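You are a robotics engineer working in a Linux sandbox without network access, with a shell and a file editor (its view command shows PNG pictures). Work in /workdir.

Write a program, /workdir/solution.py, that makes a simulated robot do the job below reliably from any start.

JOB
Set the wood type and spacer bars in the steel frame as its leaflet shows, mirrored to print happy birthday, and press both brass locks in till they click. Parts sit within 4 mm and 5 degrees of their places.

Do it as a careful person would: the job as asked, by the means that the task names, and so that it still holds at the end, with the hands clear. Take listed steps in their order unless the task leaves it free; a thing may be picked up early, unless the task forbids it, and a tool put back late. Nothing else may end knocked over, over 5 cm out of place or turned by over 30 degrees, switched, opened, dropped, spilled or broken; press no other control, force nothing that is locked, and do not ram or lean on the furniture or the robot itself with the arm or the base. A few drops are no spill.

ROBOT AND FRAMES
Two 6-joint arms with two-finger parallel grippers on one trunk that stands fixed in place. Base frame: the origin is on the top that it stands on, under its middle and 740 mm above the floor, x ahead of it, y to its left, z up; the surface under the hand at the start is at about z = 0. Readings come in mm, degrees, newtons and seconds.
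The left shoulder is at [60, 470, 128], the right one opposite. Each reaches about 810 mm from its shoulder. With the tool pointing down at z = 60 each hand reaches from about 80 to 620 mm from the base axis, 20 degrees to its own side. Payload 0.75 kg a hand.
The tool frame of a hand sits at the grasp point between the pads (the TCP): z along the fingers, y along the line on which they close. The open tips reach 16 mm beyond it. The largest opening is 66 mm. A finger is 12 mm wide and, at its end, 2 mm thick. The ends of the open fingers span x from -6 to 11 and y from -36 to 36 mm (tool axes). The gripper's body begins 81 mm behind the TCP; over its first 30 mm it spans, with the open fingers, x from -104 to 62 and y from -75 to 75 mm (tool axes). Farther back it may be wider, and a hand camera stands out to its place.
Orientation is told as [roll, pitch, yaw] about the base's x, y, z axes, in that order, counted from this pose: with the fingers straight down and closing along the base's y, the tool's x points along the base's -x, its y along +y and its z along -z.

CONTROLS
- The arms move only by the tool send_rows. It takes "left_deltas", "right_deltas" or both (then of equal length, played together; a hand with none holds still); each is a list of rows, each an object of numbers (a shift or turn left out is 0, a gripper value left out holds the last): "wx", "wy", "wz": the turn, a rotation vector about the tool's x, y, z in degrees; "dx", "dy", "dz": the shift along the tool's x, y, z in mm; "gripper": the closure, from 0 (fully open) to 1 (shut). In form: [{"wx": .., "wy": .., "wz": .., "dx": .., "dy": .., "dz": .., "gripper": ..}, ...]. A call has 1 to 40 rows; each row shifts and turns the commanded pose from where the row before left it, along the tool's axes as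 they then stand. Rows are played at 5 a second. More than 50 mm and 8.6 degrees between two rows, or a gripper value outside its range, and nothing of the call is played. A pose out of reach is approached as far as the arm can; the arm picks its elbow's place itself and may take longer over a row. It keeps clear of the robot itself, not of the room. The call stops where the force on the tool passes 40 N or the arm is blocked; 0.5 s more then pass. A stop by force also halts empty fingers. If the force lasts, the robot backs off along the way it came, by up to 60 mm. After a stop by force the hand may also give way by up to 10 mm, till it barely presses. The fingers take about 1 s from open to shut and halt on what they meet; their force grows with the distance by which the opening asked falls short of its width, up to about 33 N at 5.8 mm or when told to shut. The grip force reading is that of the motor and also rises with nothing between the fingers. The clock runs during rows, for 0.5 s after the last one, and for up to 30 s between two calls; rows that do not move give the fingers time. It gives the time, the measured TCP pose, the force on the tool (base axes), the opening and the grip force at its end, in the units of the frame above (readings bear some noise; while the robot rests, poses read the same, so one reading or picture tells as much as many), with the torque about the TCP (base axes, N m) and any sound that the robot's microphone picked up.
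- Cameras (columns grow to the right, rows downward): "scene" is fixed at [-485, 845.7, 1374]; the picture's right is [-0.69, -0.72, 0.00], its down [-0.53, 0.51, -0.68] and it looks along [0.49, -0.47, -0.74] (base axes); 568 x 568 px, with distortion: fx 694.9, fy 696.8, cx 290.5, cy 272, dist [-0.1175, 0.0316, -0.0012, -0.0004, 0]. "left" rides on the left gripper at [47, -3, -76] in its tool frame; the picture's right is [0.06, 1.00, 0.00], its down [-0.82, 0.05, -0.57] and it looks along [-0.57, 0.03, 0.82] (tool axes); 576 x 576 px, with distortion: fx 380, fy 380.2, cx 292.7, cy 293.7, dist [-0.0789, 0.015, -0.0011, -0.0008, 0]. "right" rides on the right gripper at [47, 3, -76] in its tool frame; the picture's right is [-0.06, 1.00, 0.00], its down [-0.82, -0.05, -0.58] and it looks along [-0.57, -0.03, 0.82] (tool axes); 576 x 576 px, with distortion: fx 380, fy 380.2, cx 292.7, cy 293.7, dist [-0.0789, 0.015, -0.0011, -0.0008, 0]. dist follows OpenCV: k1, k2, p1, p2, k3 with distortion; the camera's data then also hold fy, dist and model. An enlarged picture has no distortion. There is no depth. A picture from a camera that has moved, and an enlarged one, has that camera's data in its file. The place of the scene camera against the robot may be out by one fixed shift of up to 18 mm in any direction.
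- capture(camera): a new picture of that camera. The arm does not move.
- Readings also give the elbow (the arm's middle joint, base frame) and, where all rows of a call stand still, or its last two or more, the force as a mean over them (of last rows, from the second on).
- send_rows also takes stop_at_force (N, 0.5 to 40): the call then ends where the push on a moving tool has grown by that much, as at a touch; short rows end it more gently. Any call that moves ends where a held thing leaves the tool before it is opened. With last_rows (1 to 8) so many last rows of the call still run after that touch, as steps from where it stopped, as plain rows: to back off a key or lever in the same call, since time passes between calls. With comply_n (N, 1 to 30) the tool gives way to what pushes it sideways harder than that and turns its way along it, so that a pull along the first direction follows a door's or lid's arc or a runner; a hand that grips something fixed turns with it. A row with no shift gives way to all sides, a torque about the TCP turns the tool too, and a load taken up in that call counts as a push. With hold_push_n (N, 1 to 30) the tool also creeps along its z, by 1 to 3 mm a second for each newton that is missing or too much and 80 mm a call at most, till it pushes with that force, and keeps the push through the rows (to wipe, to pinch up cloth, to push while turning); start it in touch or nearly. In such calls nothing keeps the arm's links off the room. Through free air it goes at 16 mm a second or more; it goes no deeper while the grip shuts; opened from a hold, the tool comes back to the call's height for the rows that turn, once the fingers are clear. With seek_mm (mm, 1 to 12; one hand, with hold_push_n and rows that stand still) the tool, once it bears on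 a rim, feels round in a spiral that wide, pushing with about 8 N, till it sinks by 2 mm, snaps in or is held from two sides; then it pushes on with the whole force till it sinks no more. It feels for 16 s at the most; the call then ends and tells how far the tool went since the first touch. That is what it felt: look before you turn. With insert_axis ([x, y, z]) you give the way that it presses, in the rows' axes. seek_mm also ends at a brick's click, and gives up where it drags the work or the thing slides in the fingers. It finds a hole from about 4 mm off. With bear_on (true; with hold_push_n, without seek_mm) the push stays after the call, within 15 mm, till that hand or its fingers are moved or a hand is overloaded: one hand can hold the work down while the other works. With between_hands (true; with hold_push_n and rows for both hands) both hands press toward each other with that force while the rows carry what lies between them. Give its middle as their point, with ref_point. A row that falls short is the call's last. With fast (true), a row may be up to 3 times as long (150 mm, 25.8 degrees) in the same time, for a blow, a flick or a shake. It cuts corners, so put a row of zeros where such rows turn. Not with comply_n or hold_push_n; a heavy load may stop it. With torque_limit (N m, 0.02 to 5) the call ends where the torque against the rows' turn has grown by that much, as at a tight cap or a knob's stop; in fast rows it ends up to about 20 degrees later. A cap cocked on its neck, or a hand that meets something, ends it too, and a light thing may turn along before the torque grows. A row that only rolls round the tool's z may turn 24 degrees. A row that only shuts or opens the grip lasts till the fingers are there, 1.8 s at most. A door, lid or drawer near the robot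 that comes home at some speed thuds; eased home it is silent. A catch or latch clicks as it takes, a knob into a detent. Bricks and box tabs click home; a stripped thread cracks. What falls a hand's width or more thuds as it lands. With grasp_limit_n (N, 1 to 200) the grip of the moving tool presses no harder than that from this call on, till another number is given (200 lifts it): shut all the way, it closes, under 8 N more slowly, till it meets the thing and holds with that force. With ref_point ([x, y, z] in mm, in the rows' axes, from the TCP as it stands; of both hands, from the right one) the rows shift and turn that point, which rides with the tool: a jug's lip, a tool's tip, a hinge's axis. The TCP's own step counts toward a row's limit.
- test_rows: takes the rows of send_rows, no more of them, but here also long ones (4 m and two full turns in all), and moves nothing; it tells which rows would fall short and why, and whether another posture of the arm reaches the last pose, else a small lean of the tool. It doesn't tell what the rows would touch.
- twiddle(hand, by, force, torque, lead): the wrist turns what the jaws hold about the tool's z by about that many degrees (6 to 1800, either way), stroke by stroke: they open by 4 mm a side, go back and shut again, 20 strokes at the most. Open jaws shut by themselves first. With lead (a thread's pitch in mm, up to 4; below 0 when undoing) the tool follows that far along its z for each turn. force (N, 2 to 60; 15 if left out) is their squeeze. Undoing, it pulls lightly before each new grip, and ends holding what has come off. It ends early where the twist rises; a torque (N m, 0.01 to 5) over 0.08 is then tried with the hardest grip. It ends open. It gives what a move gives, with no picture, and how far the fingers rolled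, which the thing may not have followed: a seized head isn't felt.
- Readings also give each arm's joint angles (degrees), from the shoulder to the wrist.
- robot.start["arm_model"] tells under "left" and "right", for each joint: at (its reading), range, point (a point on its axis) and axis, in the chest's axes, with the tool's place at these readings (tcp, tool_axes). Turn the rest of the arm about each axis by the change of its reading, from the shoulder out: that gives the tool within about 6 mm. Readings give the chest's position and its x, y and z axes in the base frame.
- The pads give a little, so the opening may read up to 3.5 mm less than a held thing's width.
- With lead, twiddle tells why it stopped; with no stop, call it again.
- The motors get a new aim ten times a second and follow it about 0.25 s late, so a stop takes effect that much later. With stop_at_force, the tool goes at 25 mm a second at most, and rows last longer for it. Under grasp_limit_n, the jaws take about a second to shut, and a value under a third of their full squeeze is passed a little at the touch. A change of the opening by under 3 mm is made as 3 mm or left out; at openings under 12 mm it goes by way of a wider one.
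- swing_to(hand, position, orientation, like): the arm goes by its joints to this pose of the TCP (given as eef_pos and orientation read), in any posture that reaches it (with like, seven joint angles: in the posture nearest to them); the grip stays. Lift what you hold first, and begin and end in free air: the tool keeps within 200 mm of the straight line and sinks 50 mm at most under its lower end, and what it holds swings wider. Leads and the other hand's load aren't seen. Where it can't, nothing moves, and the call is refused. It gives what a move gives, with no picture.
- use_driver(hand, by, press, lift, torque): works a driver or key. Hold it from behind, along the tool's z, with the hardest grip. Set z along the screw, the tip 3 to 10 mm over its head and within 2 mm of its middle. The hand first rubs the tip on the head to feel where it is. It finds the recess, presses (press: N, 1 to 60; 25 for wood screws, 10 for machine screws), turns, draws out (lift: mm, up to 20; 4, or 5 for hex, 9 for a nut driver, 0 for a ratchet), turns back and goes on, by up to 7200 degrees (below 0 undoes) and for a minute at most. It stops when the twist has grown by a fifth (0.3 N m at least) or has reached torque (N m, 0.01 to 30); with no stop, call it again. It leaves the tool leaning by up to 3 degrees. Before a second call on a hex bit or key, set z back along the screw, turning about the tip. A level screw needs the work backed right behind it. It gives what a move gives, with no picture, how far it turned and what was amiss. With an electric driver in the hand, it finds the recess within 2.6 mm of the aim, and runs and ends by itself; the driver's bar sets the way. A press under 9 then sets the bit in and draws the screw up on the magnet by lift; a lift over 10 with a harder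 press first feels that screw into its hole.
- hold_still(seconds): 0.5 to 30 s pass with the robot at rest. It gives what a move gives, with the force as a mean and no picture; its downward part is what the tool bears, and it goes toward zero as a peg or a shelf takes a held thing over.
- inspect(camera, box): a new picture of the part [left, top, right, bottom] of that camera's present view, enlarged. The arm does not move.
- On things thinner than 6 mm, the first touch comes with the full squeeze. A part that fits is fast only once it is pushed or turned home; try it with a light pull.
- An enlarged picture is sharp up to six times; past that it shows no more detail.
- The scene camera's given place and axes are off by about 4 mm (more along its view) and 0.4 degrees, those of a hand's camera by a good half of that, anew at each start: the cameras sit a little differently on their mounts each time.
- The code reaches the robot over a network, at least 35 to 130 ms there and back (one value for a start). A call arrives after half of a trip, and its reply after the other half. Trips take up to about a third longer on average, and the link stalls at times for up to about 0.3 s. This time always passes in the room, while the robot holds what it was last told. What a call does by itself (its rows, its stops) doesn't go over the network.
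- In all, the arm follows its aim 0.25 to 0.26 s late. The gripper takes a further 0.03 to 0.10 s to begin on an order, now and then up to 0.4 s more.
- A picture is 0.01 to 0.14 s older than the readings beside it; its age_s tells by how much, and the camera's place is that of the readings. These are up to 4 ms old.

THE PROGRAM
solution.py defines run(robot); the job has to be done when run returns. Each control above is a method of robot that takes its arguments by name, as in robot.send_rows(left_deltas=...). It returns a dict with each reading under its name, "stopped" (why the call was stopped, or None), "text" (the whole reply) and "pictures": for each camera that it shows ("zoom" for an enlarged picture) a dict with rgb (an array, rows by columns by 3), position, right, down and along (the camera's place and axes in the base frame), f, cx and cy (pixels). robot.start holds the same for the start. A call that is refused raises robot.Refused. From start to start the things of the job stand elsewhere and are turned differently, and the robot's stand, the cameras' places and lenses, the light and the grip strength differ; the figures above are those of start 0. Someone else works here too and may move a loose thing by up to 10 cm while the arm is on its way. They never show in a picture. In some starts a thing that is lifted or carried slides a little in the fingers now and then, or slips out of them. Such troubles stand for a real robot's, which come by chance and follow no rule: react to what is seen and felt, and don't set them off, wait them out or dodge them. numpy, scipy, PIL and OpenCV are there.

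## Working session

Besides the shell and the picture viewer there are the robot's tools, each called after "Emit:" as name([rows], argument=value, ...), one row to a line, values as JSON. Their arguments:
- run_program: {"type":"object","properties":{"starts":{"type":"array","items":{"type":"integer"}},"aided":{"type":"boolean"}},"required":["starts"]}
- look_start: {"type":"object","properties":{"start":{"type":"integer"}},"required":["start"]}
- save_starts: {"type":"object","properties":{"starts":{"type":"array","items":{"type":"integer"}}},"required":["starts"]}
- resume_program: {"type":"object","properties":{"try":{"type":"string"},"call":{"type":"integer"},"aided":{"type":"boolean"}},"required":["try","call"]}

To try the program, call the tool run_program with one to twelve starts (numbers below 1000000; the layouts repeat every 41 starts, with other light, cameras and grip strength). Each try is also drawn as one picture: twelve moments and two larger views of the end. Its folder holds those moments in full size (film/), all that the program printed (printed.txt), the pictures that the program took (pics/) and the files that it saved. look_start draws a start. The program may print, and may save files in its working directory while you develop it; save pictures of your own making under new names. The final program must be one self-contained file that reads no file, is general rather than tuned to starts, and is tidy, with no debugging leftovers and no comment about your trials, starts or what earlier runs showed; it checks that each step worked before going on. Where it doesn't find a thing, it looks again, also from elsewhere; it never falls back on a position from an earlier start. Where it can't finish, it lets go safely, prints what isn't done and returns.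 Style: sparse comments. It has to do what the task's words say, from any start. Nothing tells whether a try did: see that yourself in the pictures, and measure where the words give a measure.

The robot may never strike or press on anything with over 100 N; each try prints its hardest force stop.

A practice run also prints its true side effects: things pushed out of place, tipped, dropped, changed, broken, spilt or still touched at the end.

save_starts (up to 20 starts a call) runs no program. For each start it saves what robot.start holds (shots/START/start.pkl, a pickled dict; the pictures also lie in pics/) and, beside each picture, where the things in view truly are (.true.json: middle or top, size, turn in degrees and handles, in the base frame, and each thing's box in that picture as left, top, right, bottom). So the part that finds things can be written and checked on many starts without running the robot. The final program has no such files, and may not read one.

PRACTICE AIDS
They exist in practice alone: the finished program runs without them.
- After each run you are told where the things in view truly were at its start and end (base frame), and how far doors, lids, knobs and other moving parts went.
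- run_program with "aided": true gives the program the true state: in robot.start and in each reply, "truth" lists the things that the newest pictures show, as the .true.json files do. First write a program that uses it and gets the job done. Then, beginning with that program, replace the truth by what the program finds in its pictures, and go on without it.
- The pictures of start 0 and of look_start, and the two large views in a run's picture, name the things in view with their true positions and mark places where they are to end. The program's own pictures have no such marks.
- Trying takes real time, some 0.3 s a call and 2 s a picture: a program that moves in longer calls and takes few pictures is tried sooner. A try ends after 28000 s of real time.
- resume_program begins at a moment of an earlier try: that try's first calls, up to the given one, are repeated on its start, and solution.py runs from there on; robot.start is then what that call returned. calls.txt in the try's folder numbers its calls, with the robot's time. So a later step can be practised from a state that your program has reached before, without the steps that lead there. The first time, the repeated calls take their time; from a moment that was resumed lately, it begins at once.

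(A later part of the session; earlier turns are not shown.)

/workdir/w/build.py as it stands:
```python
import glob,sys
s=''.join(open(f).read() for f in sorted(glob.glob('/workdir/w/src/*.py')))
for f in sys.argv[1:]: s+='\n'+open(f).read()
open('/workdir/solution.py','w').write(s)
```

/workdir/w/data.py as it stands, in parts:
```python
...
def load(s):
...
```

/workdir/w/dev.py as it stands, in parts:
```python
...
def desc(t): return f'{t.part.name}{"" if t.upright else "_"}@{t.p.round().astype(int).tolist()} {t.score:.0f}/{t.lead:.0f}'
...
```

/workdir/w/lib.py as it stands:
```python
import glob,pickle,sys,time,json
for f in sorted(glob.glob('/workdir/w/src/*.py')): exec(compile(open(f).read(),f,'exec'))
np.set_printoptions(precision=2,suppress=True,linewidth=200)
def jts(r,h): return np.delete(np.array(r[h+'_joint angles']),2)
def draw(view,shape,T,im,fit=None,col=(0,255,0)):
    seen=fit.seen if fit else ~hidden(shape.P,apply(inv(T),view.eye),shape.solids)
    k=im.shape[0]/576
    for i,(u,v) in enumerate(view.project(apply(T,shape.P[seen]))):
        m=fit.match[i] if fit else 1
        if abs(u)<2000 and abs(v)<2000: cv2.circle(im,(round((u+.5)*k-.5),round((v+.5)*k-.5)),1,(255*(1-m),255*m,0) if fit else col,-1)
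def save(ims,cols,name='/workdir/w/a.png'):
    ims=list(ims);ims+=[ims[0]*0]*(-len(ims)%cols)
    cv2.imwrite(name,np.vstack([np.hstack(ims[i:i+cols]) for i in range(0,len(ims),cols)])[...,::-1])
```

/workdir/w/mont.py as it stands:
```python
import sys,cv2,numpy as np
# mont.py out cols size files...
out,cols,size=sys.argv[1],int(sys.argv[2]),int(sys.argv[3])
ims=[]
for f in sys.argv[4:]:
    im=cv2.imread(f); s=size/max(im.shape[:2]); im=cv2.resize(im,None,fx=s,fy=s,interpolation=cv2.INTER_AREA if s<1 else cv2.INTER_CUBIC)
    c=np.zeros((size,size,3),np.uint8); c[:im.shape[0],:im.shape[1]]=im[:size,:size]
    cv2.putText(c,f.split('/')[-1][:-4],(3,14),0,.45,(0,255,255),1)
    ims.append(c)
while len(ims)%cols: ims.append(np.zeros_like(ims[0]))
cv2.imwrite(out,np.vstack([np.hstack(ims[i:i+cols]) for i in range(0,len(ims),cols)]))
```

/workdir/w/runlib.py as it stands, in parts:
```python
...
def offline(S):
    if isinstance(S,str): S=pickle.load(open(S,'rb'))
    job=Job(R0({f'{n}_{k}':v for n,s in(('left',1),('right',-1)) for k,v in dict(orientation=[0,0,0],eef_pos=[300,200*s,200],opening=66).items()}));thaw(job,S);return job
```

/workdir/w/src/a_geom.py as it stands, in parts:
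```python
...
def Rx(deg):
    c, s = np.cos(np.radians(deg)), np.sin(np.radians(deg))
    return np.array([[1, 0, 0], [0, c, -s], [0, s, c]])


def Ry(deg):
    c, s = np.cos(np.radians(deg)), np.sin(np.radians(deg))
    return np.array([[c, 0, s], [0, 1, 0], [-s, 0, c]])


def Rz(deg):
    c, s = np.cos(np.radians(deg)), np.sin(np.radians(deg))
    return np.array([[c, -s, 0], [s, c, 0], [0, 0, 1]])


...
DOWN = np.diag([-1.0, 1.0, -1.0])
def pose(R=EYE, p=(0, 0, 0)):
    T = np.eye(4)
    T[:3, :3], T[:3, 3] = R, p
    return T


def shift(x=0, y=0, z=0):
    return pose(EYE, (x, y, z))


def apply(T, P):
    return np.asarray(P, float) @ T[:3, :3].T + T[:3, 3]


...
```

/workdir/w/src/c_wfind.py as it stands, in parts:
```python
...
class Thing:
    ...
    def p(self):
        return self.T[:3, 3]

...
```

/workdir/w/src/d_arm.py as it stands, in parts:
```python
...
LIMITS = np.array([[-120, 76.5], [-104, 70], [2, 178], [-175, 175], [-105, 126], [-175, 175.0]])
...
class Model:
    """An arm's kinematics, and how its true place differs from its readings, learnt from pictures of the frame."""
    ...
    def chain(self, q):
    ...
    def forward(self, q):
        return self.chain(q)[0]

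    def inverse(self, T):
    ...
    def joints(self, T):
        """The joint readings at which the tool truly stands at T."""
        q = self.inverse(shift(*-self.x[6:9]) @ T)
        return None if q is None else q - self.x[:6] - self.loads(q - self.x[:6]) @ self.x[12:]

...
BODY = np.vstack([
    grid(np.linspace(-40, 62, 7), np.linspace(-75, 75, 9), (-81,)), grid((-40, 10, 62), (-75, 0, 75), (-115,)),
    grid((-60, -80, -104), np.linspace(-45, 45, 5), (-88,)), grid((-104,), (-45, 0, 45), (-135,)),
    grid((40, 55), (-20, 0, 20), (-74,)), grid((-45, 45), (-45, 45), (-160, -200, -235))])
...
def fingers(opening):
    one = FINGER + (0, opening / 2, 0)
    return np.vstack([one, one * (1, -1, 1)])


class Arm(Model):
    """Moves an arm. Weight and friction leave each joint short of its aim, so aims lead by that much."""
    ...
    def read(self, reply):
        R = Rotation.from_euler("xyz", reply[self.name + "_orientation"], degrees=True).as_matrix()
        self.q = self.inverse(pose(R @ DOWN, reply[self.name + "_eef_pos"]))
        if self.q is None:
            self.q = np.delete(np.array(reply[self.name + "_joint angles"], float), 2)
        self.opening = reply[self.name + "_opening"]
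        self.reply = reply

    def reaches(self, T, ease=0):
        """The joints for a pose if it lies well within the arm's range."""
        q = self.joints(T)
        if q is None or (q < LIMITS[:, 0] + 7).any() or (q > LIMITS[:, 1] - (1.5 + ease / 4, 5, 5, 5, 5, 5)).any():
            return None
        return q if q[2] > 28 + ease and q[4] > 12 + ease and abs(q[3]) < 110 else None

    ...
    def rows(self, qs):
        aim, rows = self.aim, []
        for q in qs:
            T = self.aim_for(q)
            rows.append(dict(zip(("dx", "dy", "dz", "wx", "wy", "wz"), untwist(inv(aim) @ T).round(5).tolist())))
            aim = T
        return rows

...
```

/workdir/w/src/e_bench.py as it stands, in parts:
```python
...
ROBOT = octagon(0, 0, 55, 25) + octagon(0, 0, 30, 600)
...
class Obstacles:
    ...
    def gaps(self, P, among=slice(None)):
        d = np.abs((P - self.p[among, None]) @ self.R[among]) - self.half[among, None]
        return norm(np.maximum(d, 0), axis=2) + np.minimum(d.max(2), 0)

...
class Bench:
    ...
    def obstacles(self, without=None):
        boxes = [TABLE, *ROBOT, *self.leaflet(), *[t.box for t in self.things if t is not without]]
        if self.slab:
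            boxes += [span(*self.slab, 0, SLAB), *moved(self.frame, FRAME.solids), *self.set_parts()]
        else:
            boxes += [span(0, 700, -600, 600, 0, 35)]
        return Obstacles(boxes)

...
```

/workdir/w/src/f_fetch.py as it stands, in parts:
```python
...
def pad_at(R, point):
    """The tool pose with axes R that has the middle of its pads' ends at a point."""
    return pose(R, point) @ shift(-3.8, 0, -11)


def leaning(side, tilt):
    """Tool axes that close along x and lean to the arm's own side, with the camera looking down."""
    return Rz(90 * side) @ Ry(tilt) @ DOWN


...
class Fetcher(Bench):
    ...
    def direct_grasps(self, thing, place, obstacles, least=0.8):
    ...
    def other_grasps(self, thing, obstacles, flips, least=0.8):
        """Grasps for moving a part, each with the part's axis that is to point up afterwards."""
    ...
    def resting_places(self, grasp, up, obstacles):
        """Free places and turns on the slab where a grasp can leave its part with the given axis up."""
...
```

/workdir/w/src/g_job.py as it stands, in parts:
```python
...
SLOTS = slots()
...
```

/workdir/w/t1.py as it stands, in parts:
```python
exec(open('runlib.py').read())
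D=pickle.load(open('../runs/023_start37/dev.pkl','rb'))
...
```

```bash
cd /workdir/w; cat > probe.py <<'E'
import pickle
def run(robot):
    rng=np.random.default_rng(2);out=[]
    arm=Arm(robot,'right');arm.SAG=np.zeros(3);arm.aim=arm.forward(arm.q)
    n=0
    while n<900:
        az=rng.uniform(-10,75);R=Rz(rng.uniform(0,360))@Ry(rng.uniform(-55,45))@Rx(rng.choice([0,0,rng.uniform(-25,25)]))@DOWN;z=rng.choice([15,30,60,90,130,200])
        qs=[arm.inverse(pose(R,arm.shoulder*(1,1,0)+Rz(az)@(r,0,0)+(0,0,z))) for r in np.arange(300,40,-8)]
        k=next((i for i,q in enumerate(qs) if q is None or (q<LIMITS[:,0]).any() or (q>LIMITS[:,1]).any() or abs(q[3])>120 or q[4]<8),len(qs))
        if k<8: continue
        qs=qs[:k];pre=list(np.linspace(arm.q,qs[0],7)[1:-1])
        n+=1;out.append((np.array(pre+qs),robot.test_rows(right_deltas=arm.rows(pre+qs))['text']))
    pickle.dump(out,open('probe.pkl','wb'))
E
python3 build.py probe.py
```

```text
(no output)
```

Emit:
run_program(starts=[0])

```text
start 0: the program ran to its end; ended at 65 s after 900 calls; force stops 0; side effects: none; picture: runs/024_start0/film.png
truly, at the start (base frame, mm): steel type frame middle [325.0, 0.0, 17.0], turned -90.0 degrees; flower block middle [470.0, -24.0, 21.0], turned 157.0 degrees; letter h block middle [214.0, -128.0, 21.0], turned -82.0 degrees; letter a block middle [279.0, 426.0, 12.0], turned -93.0 degrees; letter p block middle [479.0, -337.0, 21.0], turned 104.0 degrees; letter p block middle [295.0, -131.0, 21.0], turned 142.0 degrees; letter y block middle [196.0, -232.0, 21.0], turned 42.0 degrees; flower block middle [482.0, 107.0, 21.0], turned -151.0 degrees; letter b block middle [247.0, -213.0, 21.0], turned -87.0 degrees; letter i block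 middle [330.0, 380.0, 21.0], turned -34.0 degrees; letter r block middle [439.0, -222.0, 21.0], turned 151.0 degrees; letter t block middle [155.0, 201.0, 12.0], turned -92.0 degrees; letter h block middle [493.0, 41.0, 21.0], turned 61.0 degrees; letter d block middle [136.0, 304.0, 12.0], turned -80.0 degrees; letter a block middle [124.0, -134.0, 12.0], turned 67.0 degrees; letter y block middle [378.0, 390.0, 21.0], turned 46.0 degrees
truly, at the end (base frame, mm): steel type frame middle [325.0, 0.0, 17.0], turned -90.0 degrees; flower block middle [470.0, -24.0, 21.0], turned 157.0 degrees; letter h block middle [214.0, -128.0, 21.0], turned -82.0 degrees; letter a block middle [279.0, 426.0, 12.0], turned -93.0 degrees; letter p block middle [479.0, -337.0, 21.0], turned 104.0 degrees; letter p block middle [295.0, -131.0, 21.0], turned 142.0 degrees; letter y block middle [196.0, -232.0, 21.0], turned 42.0 degrees; flower block middle [482.0, 107.0, 21.0], turned -151.0 degrees; letter b block middle [247.0, -213.0, 21.0], turned -87.0 degrees; letter i block middle [330.0, 380.0, 21.0], turned -34.0 degrees; letter r block middle [439.0, -222.0, 21.0], turned 151.0 degrees; letter t block middle [155.0, 201.0, 12.0], turned -92.0 degrees; letter h block middle [493.0, 41.0, 21.0], turned 61.0 degrees; letter d block middle [136.0, 304.0, 12.0], turned -80.0 degrees; letter a block middle [124.0, -134.0, 12.0], turned 67.0 degrees; letter y block middle [378.0, 390.0, 21.0], turned 46.0 degrees
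```

```bash
cd /workdir/w; cat > t2.py <<'E'
exec(open('runlib.py').read())
import re,collections
P=pickle.load(open('../runs/024_start0/probe.pkl','rb'))
M=Model(-1);B=[];OK=[]
print(collections.Counter(re.sub(r'[-\d.]+','#',re.sub(r'row [\d, ]+','row',p[1]))[:110] for p in P).most_common(8))
for qs,t in P:
    m=re.search(r'fall short: row (\d+)',t)
    if m:
        k=int(m[1])-1
        if k>5: B.append((qs[k]+qs[k-1])/2);OK+=list(qs[5:k])
    else: OK+=list(qs[5:])
B=np.array(B);OK=np.array(OK);print(len(B),len(OK))
pickle.dump((B,OK),open('bound.pkl','wb'))
import matplotlib
E
python3 t2.py 2>&1 | head -20; cat > t3.py <<'E'
exec(open('runlib.py').read())
B,OK=pickle.load(open('bound.pkl','rb'));M=Model(-1)
im=np.full((600,1200,3),255,np.uint8)
for Q,c in ((OK,(170,220,170)),(B,(255,0,0))):
    for q in Q:
        T,ax,pts=M.chain(q);r=norm(T[:2,3]-M.shoulder[:2]);w=pts[3]-M.shoulder
        cv2.circle(im,(int(r*2),int(600-(q[2]-80)*6)),2,c,-1)
        mid=T[:3,3]-100*T[:3,2]
        cv2.circle(im,(600+int(norm(mid[:2]-M.shoulder[:2])*2),int(600-mid[2]*1.8)),2,c,-1)
save([im],1)
E
python3 t3.py
```

```text
[("right hand would fall short: row(row: the arm would meet the robot's body; short by # mm and # degrees; no cle", 712), ('every row is in reach', 181), ("right hand would fall short: row(row: the arm would meet the robot's body; short by # mm and # degrees; anothe", 4), ("right hand would fall short: row(row: the arm can't take that pose from this posture; short by # mm and # degr", 3)]
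719 19252
Traceback (most recent call last):
  File "/workdir/w/t2.py", line 14, in <module>
    import matplotlib
ModuleNotFoundError: No module named 'matplotlib'
```

View /workdir/w/a.png

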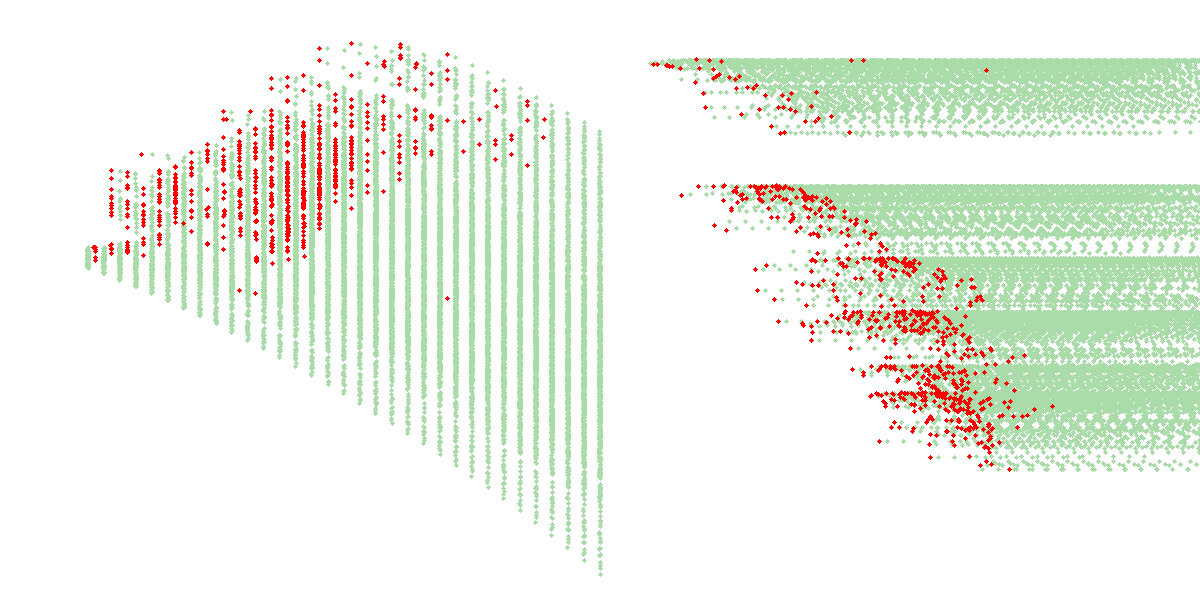

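```bash
cd /workdir/w; cat > t3.py <<'E'
exec(open('runlib.py').read())
from scipy.optimize import least_squares
B,OK=pickle.load(open('bound.pkl','rb'));M=Model(-1)
def prep(Q): return np.array([shift(-60,470,0)@M.forward(q) for q in Q])
TB=prep(B);TO=prep(OK[::7])
def dist(x,T,parts=False):
    S=x[8:].reshape(-1,4);S=np.vstack([S,S*(1,-1,1,1)])
    P=np.einsum('nij,kj->nki',T[:,:3,:3],S[:,:3])+T[:,None,:3,3]
    r=norm(P[...,:2]-(x[0],x[1]),axis=2)
    d=np.stack([r-x[2],P[...,2]-x[3]],-1);d1=norm(np.maximum(d,0),axis=-1)+np.minimum(d.max(-1),0)
    d=np.stack([norm(P[...,:2],axis=2)-x[4],P[...,2]-x[5]],-1);d2=norm(np.maximum(d,0),axis=-1)+np.minimum(d.max(-1),0)
    D=np.stack([d1,d2],-1)-S[:,3,None]
    return D.reshape(len(T),-1).argmin(1) if parts else D.min((1,2))
best=None
rng=np.random.default_rng(0)
for it in range(8):
    x0=np.r_[0,0,100,80,70,170,0,0, 0,25,0,15, 0,50,-95,25, 45,0,-85,25, -80,20,-110,25, 0,0,-170,35]+rng.normal(0,8,28)*(it>0)
    f=lambda x:np.r_[dist(x,TB),0.5*np.minimum(dist(x,TO),0),0.03*(x-x0)]
    r=least_squares(f,x0,loss='soft_l1',f_scale=3)
    if best is None or r.cost<best.cost: best=r
    print(r.cost)
x=best.x;print(x[:8],x[8:].reshape(-1,4));d=dist(x,TB);print(np.percentile(d,[1,5,25,50,75,95,98,99,100]),(dist(x,TO)<-5).mean())
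print(np.bincount(dist(x,TB,True)))
for i in np.argsort(-d)[:25]: print(B[i].round(),d[i].round(),TB[i][:3,3].round())
E
python3 t3.py
```

```text
7453.436425906966
7294.299494148265
7330.511383490052
7300.128056882699
8088.441011662333
7558.985615086598
7416.130006656807
7187.285393062208
[ 11.71   3.8  133.93 121.89  78.47 227.07 -12.84   5.83] [[   1.01   31.79  -17.99  -14.79]
 [  -3.88   53.06  -88.46  -11.01]
 [  73.17   35.14  -62.39  -47.31]
 [-155.19   35.85  -81.85  -63.66]
 [ -81.47    0.   -152.35  -23.13]]
[-15.73  -9.82  -3.34   0.12   4.02  10.75  16.35  21.51  60.47] 0.006543075245365322
[186  61  64  21  21   8  10   3   1   2 150  67  60  16  18   2  10   8   3   8]
[  76.  -38.  130.  -12.   71. -144.] 60.0 [ 89. 205. 200.]
[ 76. -45. 132.  -1.  96. -14.] 52.0 [ 32. 116. 200.]
[ 76. -44. 131.  -2.  95. 132.] 43.0 [ 39. 122. 200.]
[-67. -48. 143.  39. 102.  55.] 38.0 [136.  -6. 200.]
[-66. -61. 147.  43.  93.  92.] 31.0 [152.  -5. 200.]
[-70. -68. 145.  35. 116. -78.] 24.0 [ 90.  50. 200.]
[-65. -56. 144.  38.  99. -98.] 23.0 [136.  -2. 200.]
[  -2.  -24.  160.  -73.    9. -109.] 22.0 [269. -40.  60.]
[-26. -73. 143.  27. 104. -72.] 21.0 [ 62.  68. 198.]
[-64. -68. 141.  25. 100. 107.] 20.0 [ 95.  -8. 200.]
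[-65. -64. 147.  42.  90. -80.] 18.0 [152.  -9. 200.]
[ 44. -33. 161. -41.  54. -75.] 18.0 [175.  21.  60.]
[ 40. -20. 157.  70.  25.  93.] 17.0 [149. 228.  60.]
[-66. -49. 140.  31. 106.  63.] 17.0 [112.  -7. 200.]
[ 60. -18. 153. -41.  64. -48.] 17.0 [173.  63.  60.]
[ 71. -19. 144. -22. 100. 156.] 16.0 [ 94.  44. 130.]
[ 50. -43. 169.  52.  23. -71.] 16.0 [ 80. 192.  60.]
[ 23. -26. 154.  32.  59.  66.] 16.0 [104. 142.  60.]
[ 41. -23. 160.  63.  44.  65.] 16.0 [ 66. 222.  60.]
[-65. -44. 138.  29. 107.  57.] 15.0 [110. -18. 200.]
[ 54. -24. 144. -21.  98. -28.] 15.0 [102.  20. 130.]
[  1. -12. 153.  32.  58.  89.] 14.0 [139.  94.  30.]
[ 34. -31. 153.  -5.  54. 137.] 13.0 [148.  80.  60.]
[-19. -24. 160.  52.  57.  56.] 13.0 [175.  80.  60.]
[-62. -64. 139.  19. 104. -37.] 13.0 [ 79. -12. 200.]
```

```bash
cd /workdir/w; cat > t3.py <<'E'
exec(open('runlib.py').read())
from scipy.optimize import least_squares
B,OK=pickle.load(open('bound.pkl','rb'));M=Model(-1)
B=B[(B[:,0]>-40)&(B[:,0]<74)];OK=OK[(OK[:,0]>-40)&(OK[:,0]<74)]
def prep(Q): return np.array([shift(-60,470,0)@M.forward(q) for q in Q])
TB=prep(B);TO=prep(OK[::7])
def dist(x,T,parts=False):
    S=x[4:].reshape(-1,3);S=np.vstack([S,S*(1,-1,1)])
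    P=np.einsum('nij,kj->nki',T[:,:3,:3],S[:,:3])+T[:,None,:3,3]
    r=norm(P[...,:2]-(x[0],0),axis=2)
    D=r-x[1]+x[2]*np.maximum(P[...,2]-x[3],0)
    return D.argmin(1)%(len(S)//2) if parts else D.min(1)
best=None
rng=np.random.default_rng(0)
for it in range(12):
    x0=np.r_[0,110,0.5,120, 0,30,0, 0,60,-95, 50,0,-85, -80,30,-100, 0,30,-170]+rng.normal(0,8,19)*(it>0)*(np.arange(19)!=2)
    f=lambda x:np.r_[dist(x,TB),0.5*np.minimum(dist(x,TO),0),0.3*(x-x0)]
    r=least_squares(f,x0,loss='soft_l1',f_scale=3)
    if best is None or r.cost<best.cost: best=r
x=best.x;print(best.cost,x[:4],x[4:].reshape(-1,3));d=dist(x,TB);print(np.percentile(d,[0,1,5,25,50,75,95,98,99,100]),(dist(x,TO)<-5).mean())
print(np.bincount(dist(x,TB,True)))
for i in np.argsort(-d)[:12]: print(B[i].round(),d[i].round(),TB[i][:3,3].round())
for i in np.argsort(d)[:8]: print(B[i].round(),d[i].round(),TB[i][:3,3].round())
print(np.sort(OK[:,2])[::-1][:400:20])
E
python3 t3.py
```

```text
9629.25433428122 [  1.45 125.98   1.08  93.16] [[   2.03   33.54  -18.06]
 [  13.99   43.94  -58.18]
 [ -11.09   44.53  -48.39]
 [ -82.88   17.7  -123.13]
 [   9.42   55.94  -89.22]]
[-23.32 -15.93 -11.47  -4.11   0.06   4.33  18.18  37.08  45.83  87.94] 0.0044994375703037125
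[366  93 100  46  47]
[-26. -73. 143.  27. 104. -72.] 88.0 [ 62.  68. 198.]
[ 36. -72. 139.   6. 103. -27.] 59.0 [ 23.  41. 200.]
[-22. -67. 140.  19. 110. -96.] 55.0 [ 41.  48. 200.]
[ -11.  -40.  140.   25.  117. -130.] 54.0 [ 44.  67. 200.]
[-21. -70. 139.  13. 110.  96.] 53.0 [ 34.  33. 200.]
[  -2.  -59.  140.   22.  114. -122.] 48.0 [ 20.  69. 200.]
[ -18.  -36.  140.   25.  118. -147.] 46.0 [ 52.  61. 200.]
[ -12.  -43.  141.   25.  117. -141.] 46.0 [ 40.  69. 200.]
[-19. -33. 138.  15. 121.  43.] 45.0 [ 46.  31. 200.]
[   3.  -33.  138.   14.  121. -165.] 40.0 [ 34.  44. 200.]
[-14. -54. 141.  25. 115.  26.] 40.0 [ 36.  71. 200.]
[  11.  -42.  138.   18.  117. -150.] 38.0 [ 23.  60. 200.]
[   1.  -62.  152.   17.   89. -147.] -23.0 [ 63.  61. 130.]
[ 20. -56. 150.  16.  90.  37.] -20.0 [ 45.  76. 130.]
[   6.  -55.  152.   23.   92. -148.] -19.0 [ 49.  83. 130.]
[ 13. -42. 146.  -2.  96. -68.] -18.0 [ 64.   6. 130.]
[  1. -65. 161.  40.  71. 104.] -18.0 [102. 123. 130.]
[-32. -62. 151.  13.  90. -87.] -17.0 [ 80.   4. 130.]
[ -2. -66. 151.   4.  91. 130.] -16.0 [ 63.  12. 130.]
[   6.  -51.  150.   17.   92. -121.] -16.0 [ 59.  65. 130.]
[172.6  169.58 168.05 166.89 166.02 165.21 164.62 163.98 163.45 162.98 162.48 162.15 161.63 161.26 160.99 160.56 160.23 159.99 159.8  159.56]
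```

```bash
cd /workdir/w; cat > t1.py <<'E'
exec(open('runlib.py').read())
D=pickle.load(open('../runs/023_start1/dev.pkl','rb'))
job=offline(D['views'][557]['state']);job.allowed=lambda g:True
print([desc(t) for t in job.things]);t=[t for t in job.things if t.part.name=='lock'][0];print(t.T)
place=job.frame@SLOTS[19].T;ob=job.obstacles(t)
print([a.x[:6] for a in job.arms])
for g,up in itertools.islice(job.other_grasps(t,ob,True),8):
    R=list(itertools.islice(job.resting_places(g,up,ob),300))
    ok=[i for i,T in enumerate(R) if next(job.direct_grasps(Thing(t.part,T),place,ob),None)]
    print(g.arm.name,up,g.arm.reaches(g.T),len(R),ok[:5],len(ok))
for a in job.arms:
    for tilt in (25,18,32,10):
        G=pad_at(leaning(a.side,tilt),(0,0,6))
        print(a.name,tilt,[a.joints(place@shift(y=-12*a.side,z=z)@G) for z in (0,60)])
E
python3 t1.py
```

```text
['flower@[118, 400, 10] 49/13', 'lock@[125, 542, 11] 48/0', 'lock_@[143, -527, 11] 43/13', 'lock_@[280, -190, 16] 329/0']
[[  0.7   -0.72   0.03 124.91]
 [  0.72   0.7    0.03 541.5 ]
 [ -0.04   0.     1.    10.92]
 [  0.     0.     0.     1.  ]]
[array([-0.56, -0.48,  0.39,  1.12, -1.22,  0.68]), array([-0.67, -0.16,  0.29,  1.74, -1.41,  1.71])]
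left 25 [array([ 59.86,  20.69, 103.65,  20.53,  36.82, 133.31]), array([ 59.86,  15.16,  99.11,  16.54,  46.3 , 138.52])]
left 18 [array([ 61.48,  22.95,  97.67,  11.29,  45.26, 142.61]), array([ 61.48,  18.03,  92.74,   9.57,  54.91, 145.22])]
left 32 [array([ 58.19,  19.22, 109.1 ,  35.11,  29.77, 118.44]), array([ 58.19,  13.01, 105.01,  26.67,  38.52, 128.46])]
left 10 [array([ 63.22,  26.4 ,  90.22,   4.47,  55.68, 149.22]), array([ 63.22,  22.09,  84.89,   3.94,  65.28, 150.26])]
right 25 [array([ 64.76,  31.65,  84.23,  14.3 ,  43.65, 142.37]), array([ 64.76,  27.28,  79.39,  12.06,  52.56, 145.62])]
right 18 [array([ 65.96,  34.77,  76.61,   7.71,  53.7 , 148.69]), array([ 65.96,  31.07,  71.06,   6.77,  62.84, 150.41])]
right 32 [array([ 63.52,  29.43,  90.93,  24.65,  34.55, 132.09]), array([ 63.52,  24.38,  86.73,  19.73,  43.01, 138.26])]
right 10 [array([ 67.26,  39.5 ,  66.54,   2.67,  65.97, 153.16]), array([ 67.26,  36.65,  59.93,   2.4 ,  75.41, 153.91])]
```

```bash
cd /workdir/w; sed -i "s/=='lock'\]\[0\]/=='lock'][-1]/" t1.py; python3 t1.py | head -16
```

```text
['flower@[118, 400, 10] 49/13', 'lock@[125, 542, 11] 48/0', 'lock_@[143, -527, 11] 43/13', 'lock_@[280, -190, 16] 329/0']
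[[   0.     -0.5     0.87  279.96]
 [   0.      0.87    0.5  -190.05]
 [  -1.      0.      0.     15.5 ]
 [   0.      0.      0.      1.  ]]
[array([-0.56, -0.48,  0.39,  1.12, -1.22,  0.68]), array([-0.67, -0.16,  0.29,  1.74, -1.41,  1.71])]
right [0. 0. 1.] [  46.21   39.49   80.73    9.48  104.63 -167.98] 16 [0, 1, 2, 3, 4] 16
left 25 [array([ 59.86,  20.69, 103.65,  20.53,  36.82, 133.31]), array([ 59.86,  15.16,  99.11,  16.54,  46.3 , 138.52])]
left 18 [array([ 61.48,  22.95,  97.67,  11.29,  45.26, 142.61]), array([ 61.48,  18.03,  92.74,   9.57,  54.91, 145.22])]
left 32 [array([ 58.19,  19.22, 109.1 ,  35.11,  29.77, 118.44]), array([ 58.19,  13.01, 105.01,  26.67,  38.52, 128.46])]
left 10 [array([ 63.22,  26.4 ,  90.22,   4.47,  55.68, 149.22]), array([ 63.22,  22.09,  84.89,   3.94,  65.28, 150.26])]
right 25 [array([ 64.76,  31.65,  84.23,  14.3 ,  43.65, 142.37]), array([ 64.76,  27.28,  79.39,  12.06,  52.56, 145.62])]
right 18 [array([ 65.96,  34.77,  76.61,   7.71,  53.7 , 148.69]), array([ 65.96,  31.07,  71.06,   6.77,  62.84, 150.41])]
right 32 [array([ 63.52,  29.43,  90.93,  24.65,  34.55, 132.09]), array([ 63.52,  24.38,  86.73,  19.73,  43.01, 138.26])]
right 10 [array([ 67.26,  39.5 ,  66.54,   2.67,  65.97, 153.16]), array([ 67.26,  36.65,  59.93,   2.4 ,  75.41, 153.91])]
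```

```bash
cd /workdir/runs; for s in 5 22; do grep -v '^      ' 023_start$s/log.txt | cut -c1-200 | grep -B6 -m1 "no clear way"; done; cd ../w; cat > t1.py <<'E'
exec(open('runlib.py').read())
for s in (5,22):
    D=pickle.load(open(f'../runs/023_start{s}/dev.pkl','rb'))
    n=max(D['views']);job=offline(D['views'][n]['state']);print(s,n,[(m[0],m[1]) for m in D['moves'][-4:]],job.slab,job.frame[:2,3])
    m=D['moves'][-1];a=job.arms[m[1]=='right'];a.q=a.goal=m[5];print(a.q,a.T)
    ob=job.obstacles()
    for P in (fingers(33),BODY):
        g=ob.gaps(apply(a.T,P)).min(1);print(np.argsort(g)[:3],np.sort(g)[:3])
    print(len(ROBOT),[desc(t) for t in job.things])
    for z in (100,110,140,190,200): print(z,a.joints(pose(a.T[:3,:3],(*a.T[:2,3],z))))
E
python3 t1.py
```

```text
  [120] pick left True open 32.9/34.0 tilt 25 q [ 42. -25. 146.  25.  46. 114.] 
  [122] sight F [321.  -48.1   9.5   0.    0.    0. ] G [0.8 0.2 0. ] pad [0.2 1.4 2. ] q0.67
  [130] sight F [321.3 -47.9   9.4   0.1   0.1   0. ] None
== step 4 call 130 t 314.8 cpu 103
  [133] inspect P@[489, -370, 20] 211/66 -> P@[491, -370, 22] 208/83
  [136] pick right True open 32.9/34.0 tilt 25 q [ 11.  40.  60.   3. 106.  12.] 
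Trying again: no clear way for the arm
  [175] pick right True open 32.7/34.0 tilt 25 q [53. 27. 82.  2. 97.  5.] 
  [177] sight F [328.8  51.8   8.9  -0.   -0.1  -0.1] G [ 0.3 -0.8  0.6] pad [-0.  -0.6  4.3] q0.68
  [183] sight F [329.2  51.7   8.7   0.   -0.1  -0.1] None
== step 7 call 183 t 447.5 cpu 103
  [186] inspect flower@[543, 340, 16] 224/90 -> flower@[544, 339, 18] 241/96
  [190] pick left True open 32.7/34.0 tilt 12 q [  5.  38.  62.  24.  91. 121.] 
Trying again: no clear way for the arm
5 133 [(132, 'right'), (134, 'right'), (135, 'right'), (136, 'right')] (np.float64(189.43418112816414), np.float64(527.4341811281641), np.float64(-445.2346608538567), np.float64(352.7653391461433)) [321.32 -47.86]
[ 10.83  39.79  59.92   2.62 106.4   11.54] [[  -0.9     0.01   -0.43  497.82]
 [   0.01    1.      0.   -370.29]
 [   0.43   -0.     -0.9    93.42]
 [   0.      0.      0.      1.  ]]
[29 25 44] [45.45 67.17 69.24]
[25  0 29] [ 32.52 128.14 135.26]
24 ['D@[150, 162, 11] 263/88', 'T@[226, 341, 19] 225/90', 'Y@[161, -260, 11] 219/87', 'P@[489, -370, 20] 211/66', 'Y@[433, 312, 20] 186/56', 'H@[460, -279, 19] 182/73', 'A@[82, -59, 9] 180/72', 'P@[288, 315, 19] 166/66', 'I@[487, -82, 19] 163/65', 'bar@[453, 194, 18] 581/232', 'B@[244, -222, 18] 159/64', 'lock_@[370, -238, 15] 215/0', 'R@[333, -392, 18] 149/60', 'flower_@[388, 377, 15] 145/37', 'bar@[412, -285, 19] 429/172', 'lock_@[401, -166, 14] 158/0', 'flower@[133, -520, 10] 43/2', 'lock@[123, 542, 11] 57/0']
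100 [ 10.83  39.55  59.09   2.64 107.47  11.63]
110 [ 10.83  39.23  57.73   2.69 109.14  11.79]
140 [ 10.83  38.73  52.88   2.88 114.46  12.3 ]
190 [ 10.83  39.99  41.03   3.45 125.01  13.47]
200 [ 10.83  40.77  37.68   3.64 127.57  13.79]
22 186 [(187, 'left'), (188, 'left'), (189, 'left'), (190, 'left')] (np.float64(196.6920510637113), np.float64(534.6920510637112), np.float64(-347.94823320777977), np.float64(454.05176679222023)) [329.2   51.69]
[  4.88  37.99  62.14  24.28  90.92 120.8 ] [[  0.5   -0.84  -0.19 545.84]
 [ -0.84  -0.42  -0.35 346.95]
 [  0.21   0.33  -0.92  91.09]
 [  0.     0.     0.     1.  ]]
[27 25 41] [42.84 60.87 65.1 ]
[25 41  0] [ 43.41 129.98 132.02]
24 ['D@[153, 250, 11] 240/87', 'flower@[543, 340, 16] 224/90', 'A@[141, 356, 9] 212/85', 'H@[352, -283, 19] 203/81', 'T@[205, 447, 19] 191/76', 'Y@[496, 146, 20] 188/75', 'R@[545, -257, 15] 178/71', 'lock_@[384, -90, 13] 235/21', 'lock_@[415, -282, 15] 205/28', 'bar@[487, 29, 15] 495/198', 'I@[380, 310, 19] 136/55', 'bar@[440, 311, 16] 465/186', 'B@[252, -361, 13] 83/15', 'lock_@[133, 414, 6] 45/0', 'lock_@[127, 546, 11] 44/17']
100 [  4.88  37.62  61.05  24.28  92.26 121.32]
110 [  4.88  37.27  59.74  24.29  93.81 121.93]
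140 [  4.88  36.64  55.1   24.44  98.71 123.86]
190 [  4.88  37.44  44.12  25.23 108.16 127.73]
200 [  4.88  38.02  41.16  25.51 110.37 128.69]
```

```bash
cd /workdir/runs; awk '/== step 17/{f=1} f' 023_start16/log.txt | cut -c1-190 | head -75; tail -n +1 023_start16/printed.txt | head
```

```text
== step 17 call 384 t 929.9 cpu 161
  [386] sight F [330.2 -46.5   7.2   0.1  -0.2   0.2] None
      [-1.6  0.   0.   0.   0.   0. ] push 3.5 [-1.8, 0.2, -0.7]
      [-1.4  0.   0.   0.   0.   0. ] push 6.5 [-3.7, 0.2, 1.0]
      [-1.6  0.   0.   0.   0.   0. ] push 3.5 [-2.1, -0.7, -0.2]
      [-1.4  0.   0.   0.   0.   0. ] push 6.5 [-2.7, 0.9, 0.2]
      [-1.5  0.   0.   0.   0.   0. ] push 3.5 [-2.5, 1.3, 0.2]
      [-1.2  0.   0.   0.   0.   0. ] push 6.5 [-4.1, 1.7, -0.3]
      [-5.2  0.   0.   0.   0.   0. ] push 3.5 [-6.8, 10.6, -2.2]
      [-4.9  0.   0.   0.   0.   0. ] push 6.5 [-6.0, 9.3, -1.2]
      [-2.4  0.   0.   0.   0.   0. ] push 3.5 [-4.2, 7.7, 0.9]
      [-1.9  0.   0.   0.   0.   0. ] push 6.5 [-5.8, 8.1, 0.8]
      [-0.6  0.   0.   0.   0.   0. ] push 3.5 [-4.8, 10.5, -1.1]
      [-0.3  0.   0.   0.   0.   0. ] push 3.5 [-3.2, 6.3, -0.4]
      [3.5 0.  0.  0.  0.  0. ] push 3.5 [-0.5, 2.1, 0.3]
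Trying again: the frame is not where it was
== step 17 call 405 t 988.8 cpu 162
  [407] inspect bar@[405, 276, 17] 482/193 -> bar@[405, 274, 16] 416/166
  [411] pick left True open 15.8/17.0 tilt -0 q [ 29.  12. 101.   2.  66. -72.] rest [280.8 163.5  16.5]
  [419] inspect bar@[281, 163, 16] 416/0 -> bar@[281, 166, 15] 426/170
  [422] pick right True open 15.8/17.0 tilt 32 q [ 59.  56.  34.  27.  77. 115.] 
  [424] sight F [336.9 -99.7   8.6  -0.   -0.1  17.2] G [0.1 9.1 0.1] pad [  0.3 -44.1   0.5] q0.64
      [-3.6 -3.2 28.5 -8.2  0.2 -0.3] (-4, -3, 30, -8)
      [-2.9 -2.9 22.6 -7.9 -0.  -0.2] (-4, -4, 24, -8)
      [-0.1 -2.9 22.  -8.3  0.1  0.3] (1.5, -4, 24, -8)
      [ 0.6 -1.3 16.8 -7.6 -0.1 -0.1] (1, -4, 14, -8)
      [ 2.5  2.1 16.6 -7.7 -0.3 -0.2] (1, 2.5, 14, -8)
  [433] sight F [337.  -99.7   9.7  -0.   -0.1  17.2] None
      [ 1.8 -1.7  0.  -0.  -0.  -1.8] bar 0.26 n39 free 0.23 [ 0.2 -0.3  0.   0.1 -0.8 -0.1]
== step 18 call 433 t 1058.8 cpu 168
  [435] inspect lock_@[501, -225, 14] 195/30 -> lock_@[501, -227, 14] 268/40
  [439] pick right True open 21.0/22.0 tilt 14 q [  31.   22.   88.   -7.   57. -165.] rest [ 230.8 -261.5   15.5]
  [446] inspect lock_@[231, -262, 16] 268/0 -> lock_@[231, -264, 12] 332/54
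  [451] pick right True open 44.0/45.0 tilt 1 q [ 51. -11. 130.  -2.  62. -86.] rest [ 230.8 -261.5   15.5]
  [458] inspect lock_@[231, -262, 16] 332/0 -> lock_@[230, -259, 14] 335/58
  [462] pick right True open 44.0/45.0 tilt -1 q [ 51. -10. 129.  -2.  62.  35.] rest [ 230.8 -261.5   15.5]
  [469] inspect lock_@[231, -262, 16] 335/0 -> lock_@[230, -261, 13] 329/58
  [473] pick right True open 21.0/22.0 tilt -0 q [ 51. -11. 131.  -2.  61. 124.] rest [ 230.8 -261.5   15.5]
  [480] inspect lock_@[231, -262, 16] 329/0 -> lock_@[232, -261, 12] 335/54
  [486] pick right True open 21.0/22.0 tilt -0 q [ 51. -10. 129.  -2.  62.   3.] rest [ 230.8 -261.5   15.5]
  [493] inspect lock_@[231, -262, 16] 335/0 -> lock_@[232, -263, 13] 333/55
  [497] pick right True open 21.0/22.0 tilt 0 q [ 51. -10. 129.  -2.  62.   4.] rest [ 230.8 -261.5   15.5]
  [504] inspect lock_@[231, -262, 16] 333/0 -> lock_@[232, -263, 12] 334/55
  [508] pick right True open 21.0/22.0 tilt 0 q [ 51. -10. 129.  -2.  62.   4.] rest [ 230.8 -261.5   15.5]
  [515] inspect lock_@[231, -262, 16] 334/0 -> lock_@[232, -263, 12] 333/55
  [519] pick right True open 44.0/45.0 tilt 1 q [ 52. -10. 130.  -2.  62. -85.] rest [ 230.8 -261.5   15.5]
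  [526] inspect lock_@[231, -262, 16] 333/0 -> lock_@[230, -260, 13] 340/60
  [530] pick right True open 21.0/22.0 tilt -0 q [ 51. -11. 130.  -2.  61. 124.] rest [ 230.8 -261.5   15.5]
  [537] inspect lock_@[231, -262, 16] 340/0 -> lock_@[233, -262, 12] 333/54
  [541] pick right True open 21.0/22.0 tilt -0 q [ 51. -10. 129.  -2.  62.   4.] rest [ 230.8 -261.5   15.5]
  [548] inspect lock_@[231, -262, 16] 333/0 -> lock_@[232, -261, 13] 333/55
  [553] pick right True open 44.0/45.0 tilt 1 q [ 52. -10. 129.  -2.  62. -85.] rest [ 230.8 -261.5   15.5]
  [560] inspect lock_@[231, -262, 16] 333/0 -> lock_@[230, -260, 13] 339/59
  [566] pick right True open 44.0/45.0 tilt -1 q [ 51. -10. 129.  -2.  61.  35.] rest [ 230.8 -261.5   15.5]
  [573] inspect lock_@[231, -262, 16] 339/0 -> lock_@[230, -261, 13] 333/58
  [577] pick right True open 44.0/45.0 tilt -1 q [ 51. -10. 129.  -2.  62.  34.] rest [ 230.8 -261.5   15.5]
  [584] inspect lock_@[231, -262, 16] 333/0 -> lock_@[229, -260, 13] 335/58
  [589] pick right True open 44.0/45.0 tilt -1 q [ 51. -10. 130.  -2.  61.  34.] rest [ 230.8 -261.5   15.5]
  [596] inspect lock_@[231, -262, 16] 335/0 -> lock_@[230, -261, 13] 332/56
  [602] pick right True open 44.0/45.0 tilt -1 q [ 51. -10. 130.  -2.  62.  34.] rest [ 230.8 -261.5   15.5]
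  [609] inspect lock_@[231, -262, 16] 332/0 -> lock_@[229, -261, 13] 332/58
  [613] pick right True open 44.0/45.0 tilt -1 q [ 51. -10. 130.  -2.  61.  34.] rest [ 230.8 -261.5   15.5]
  [620] inspect lock_@[231, -262, 16] 332/0 -> lock_@[230, -260, 13] 337/58
  [624] pick right True open 44.0/45.0 tilt -1 q [ 51. -10. 129.  -2.  61.  34.] rest [ 230.8 -261.5   15.5]
  [631] inspect lock_@[231, -262, 16] 337/0 -> lock_@[229, -260, 13] 333/58
  [635] pick right True open 44.0/45.0 tilt -1 q [ 51. -10. 130.  -2.  62.  35.] rest [ 230.8 -261.5   15.5]
  [642] inspect lock_@[231, -262, 16] 333/0 -> lock_@[230, -260, 13] 335/57
  [646] pick right True open 21.0/22.0 tilt -0 q [ 51. -11. 130.  -2.  61. 124.] rest [ 230.8 -261.5   15.5]
  [653] inspect lock_@[231, -262, 16] 335/0 -> lock_@[233, -261, 13] 332/54
  [658] pick right True open 44.0/45.0 tilt 1 q [ 52. -10. 129.  -2.  62. -85.] rest [ 230.8 -261.5   15.5]
  [665] inspect lock_@[231, -262, 16] 332/0 -> lock_@[229, -260, 13] 332/58
  [670] pick right True open 44.0/45.0 tilt -1 q [ 51. -10. 130.  -2.  62.  35.] rest [ 230.8 -261.5   15.5]
  [677] inspect lock_@[231, -262, 16] 332/0 -> lock_@[230, -261, 13] 331/57
  [681] pick right True open 21.0/22.0 tilt -0 q [ 51. -11. 130.  -2.  62. 124.] rest [ 230.8 -261.5   15.5]
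  [688] inspect lock_@[231, -262, 16] 331/0 -> lock_@[233, -262, 13] 332/55
Trying again: the frame is not where it was
== step 18 call 433 t 1058.8 cpu 168
<run_path>.Failure: no lock could be found and taken
```

```bash
cd /workdir/runs; for s in 1 2 3 5 11 13 16 22 25 30 37 38; do echo "-- $s picks $(grep -c 'pick.*True' 023_start$s/log.txt)"; grep -v '^      ' 023_start$s/log.txt | grep -B1 -A4 STOP | grep -v "^Try\|^==\|^--" | cut -c1-130; done 2>/dev/null | head -80; grep -h "sight.*G " 023_start*/log.txt | awk '{print $NF}' | sort | uniq -c | head -12
```

```text
-- 1 picks 66
  [256] inspect R@[255, -165, 19] 266/0 -> R@[256, -164, 19] 224/90
  STOP 259 stopped in row 8 (right hand): the held thing left the tool; the commanded pose is now the measured one
  [263] inspect R@[256, -165, 19] 227/91 -> R@[255, -165, 19] 222/89
  [267] pick right True open 32.9/34.0 tilt 24 q [  66.   -6.  127.  -24.   41. -131.] 
  [568] inspect lock_@[280, -190, 16] 328/0 -> lock_@[283, -193, 13] 330/55
  STOP 573 stopped in row 6 (right hand): the held thing left the tool; the commanded pose is now the measured one
  [578] inspect lock_@[283, -192, 15] 218/0 -> lock_@[284, -192, 13] 326/55
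  [582] pick right True open 44.2/45.0 tilt 0 q [ 52.   6. 110.  -2.  66. -90.] rest [ 280.  -190.1   15.5]
  [780] inspect lock_@[280, -190, 16] 327/0 -> lock_@[283, -192, 13] 326/55
  STOP 784 stopped in row 9 (right hand): the held thing left the tool; the commanded pose is now the measured one
  [788] inspect lock_@[314, -211, 14] 221/0 -> lock_@[316, -213, 12] 275/38
  [792] pick right True open 44.2/45.0 tilt 1 q [ 47.   7. 109.  -2.  65. -81.] rest [ 280.  -190.1   15.5]
-- 2 picks 30
  [509] pick right True open 21.0/22.0 tilt 15 q [  35.   27.   81.   -7.   60. -128.] rest [ 278.6 -166.7   15.5]
  STOP 510 stopped in row 7 (right hand): the held thing left the tool; the commanded pose is now the measured one
  [515] inspect lock_@[432, -159, 15] 171/0 -> lock_@[433, -160, 13] 252/40
  [519] pick right True open 21.0/22.0 tilt 0 q [ 39.  27.  79.   4.  72. -88.] rest [ 278.6 -166.7   15.5]
-- 3 picks 29
-- 5 picks 6
  [78] pick left True open 26.7/28.0 tilt 15 q [ 28.  27.  79.   6.  60. 149.] rest [299.4 164.8  19. ]
  STOP 79 stopped in row 22 (left hand): the held thing left the tool; the commanded pose is now the measured one
  SOUND 79 heard thud
  [84] inspect flower@[301, 162, 20] 252/101 -> flower@[303, 161, 20] 259/104
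-- 11 picks 26
-- 13 picks 16
-- 16 picks 54
-- 22 picks 10
-- 25 picks 20
-- 30 picks 41
-- 37 picks 21
  [316] pick left True open 18.0/19.0 tilt 15 q [ 64. -25. 144.  18.  61.  78.] rest [272.7 211.   19. ]
  STOP 318 stopped in row 5 (left hand): the held thing left the tool; the commanded pose is now the measured one
  [325] inspect T@[117, 270, 11] 213/71 -> T@[115, 269, 11] 198/79
  [330] pick left True open 33.0/34.0 tilt 25 q [ 47. -22. 144.  29.  62.  69.] 
-- 38 picks 27
      1 q0.57
      1 q0.59
      1 q0.60
      1 q0.61
      3 q0.62
      6 q0.63
      4 q0.64
      7 q0.65
      9 q0.66
      7 q0.67
     11 q0.68
     10 q0.69
```

```bash
cd /workdir/w; python3 mont.py a.png 3 520 $(for s in 1 2 11 30 38 3; do ls ../runs/023_start$s/pics/*.png | sort -V | tail -1; done)
```

```text
(no output)
```

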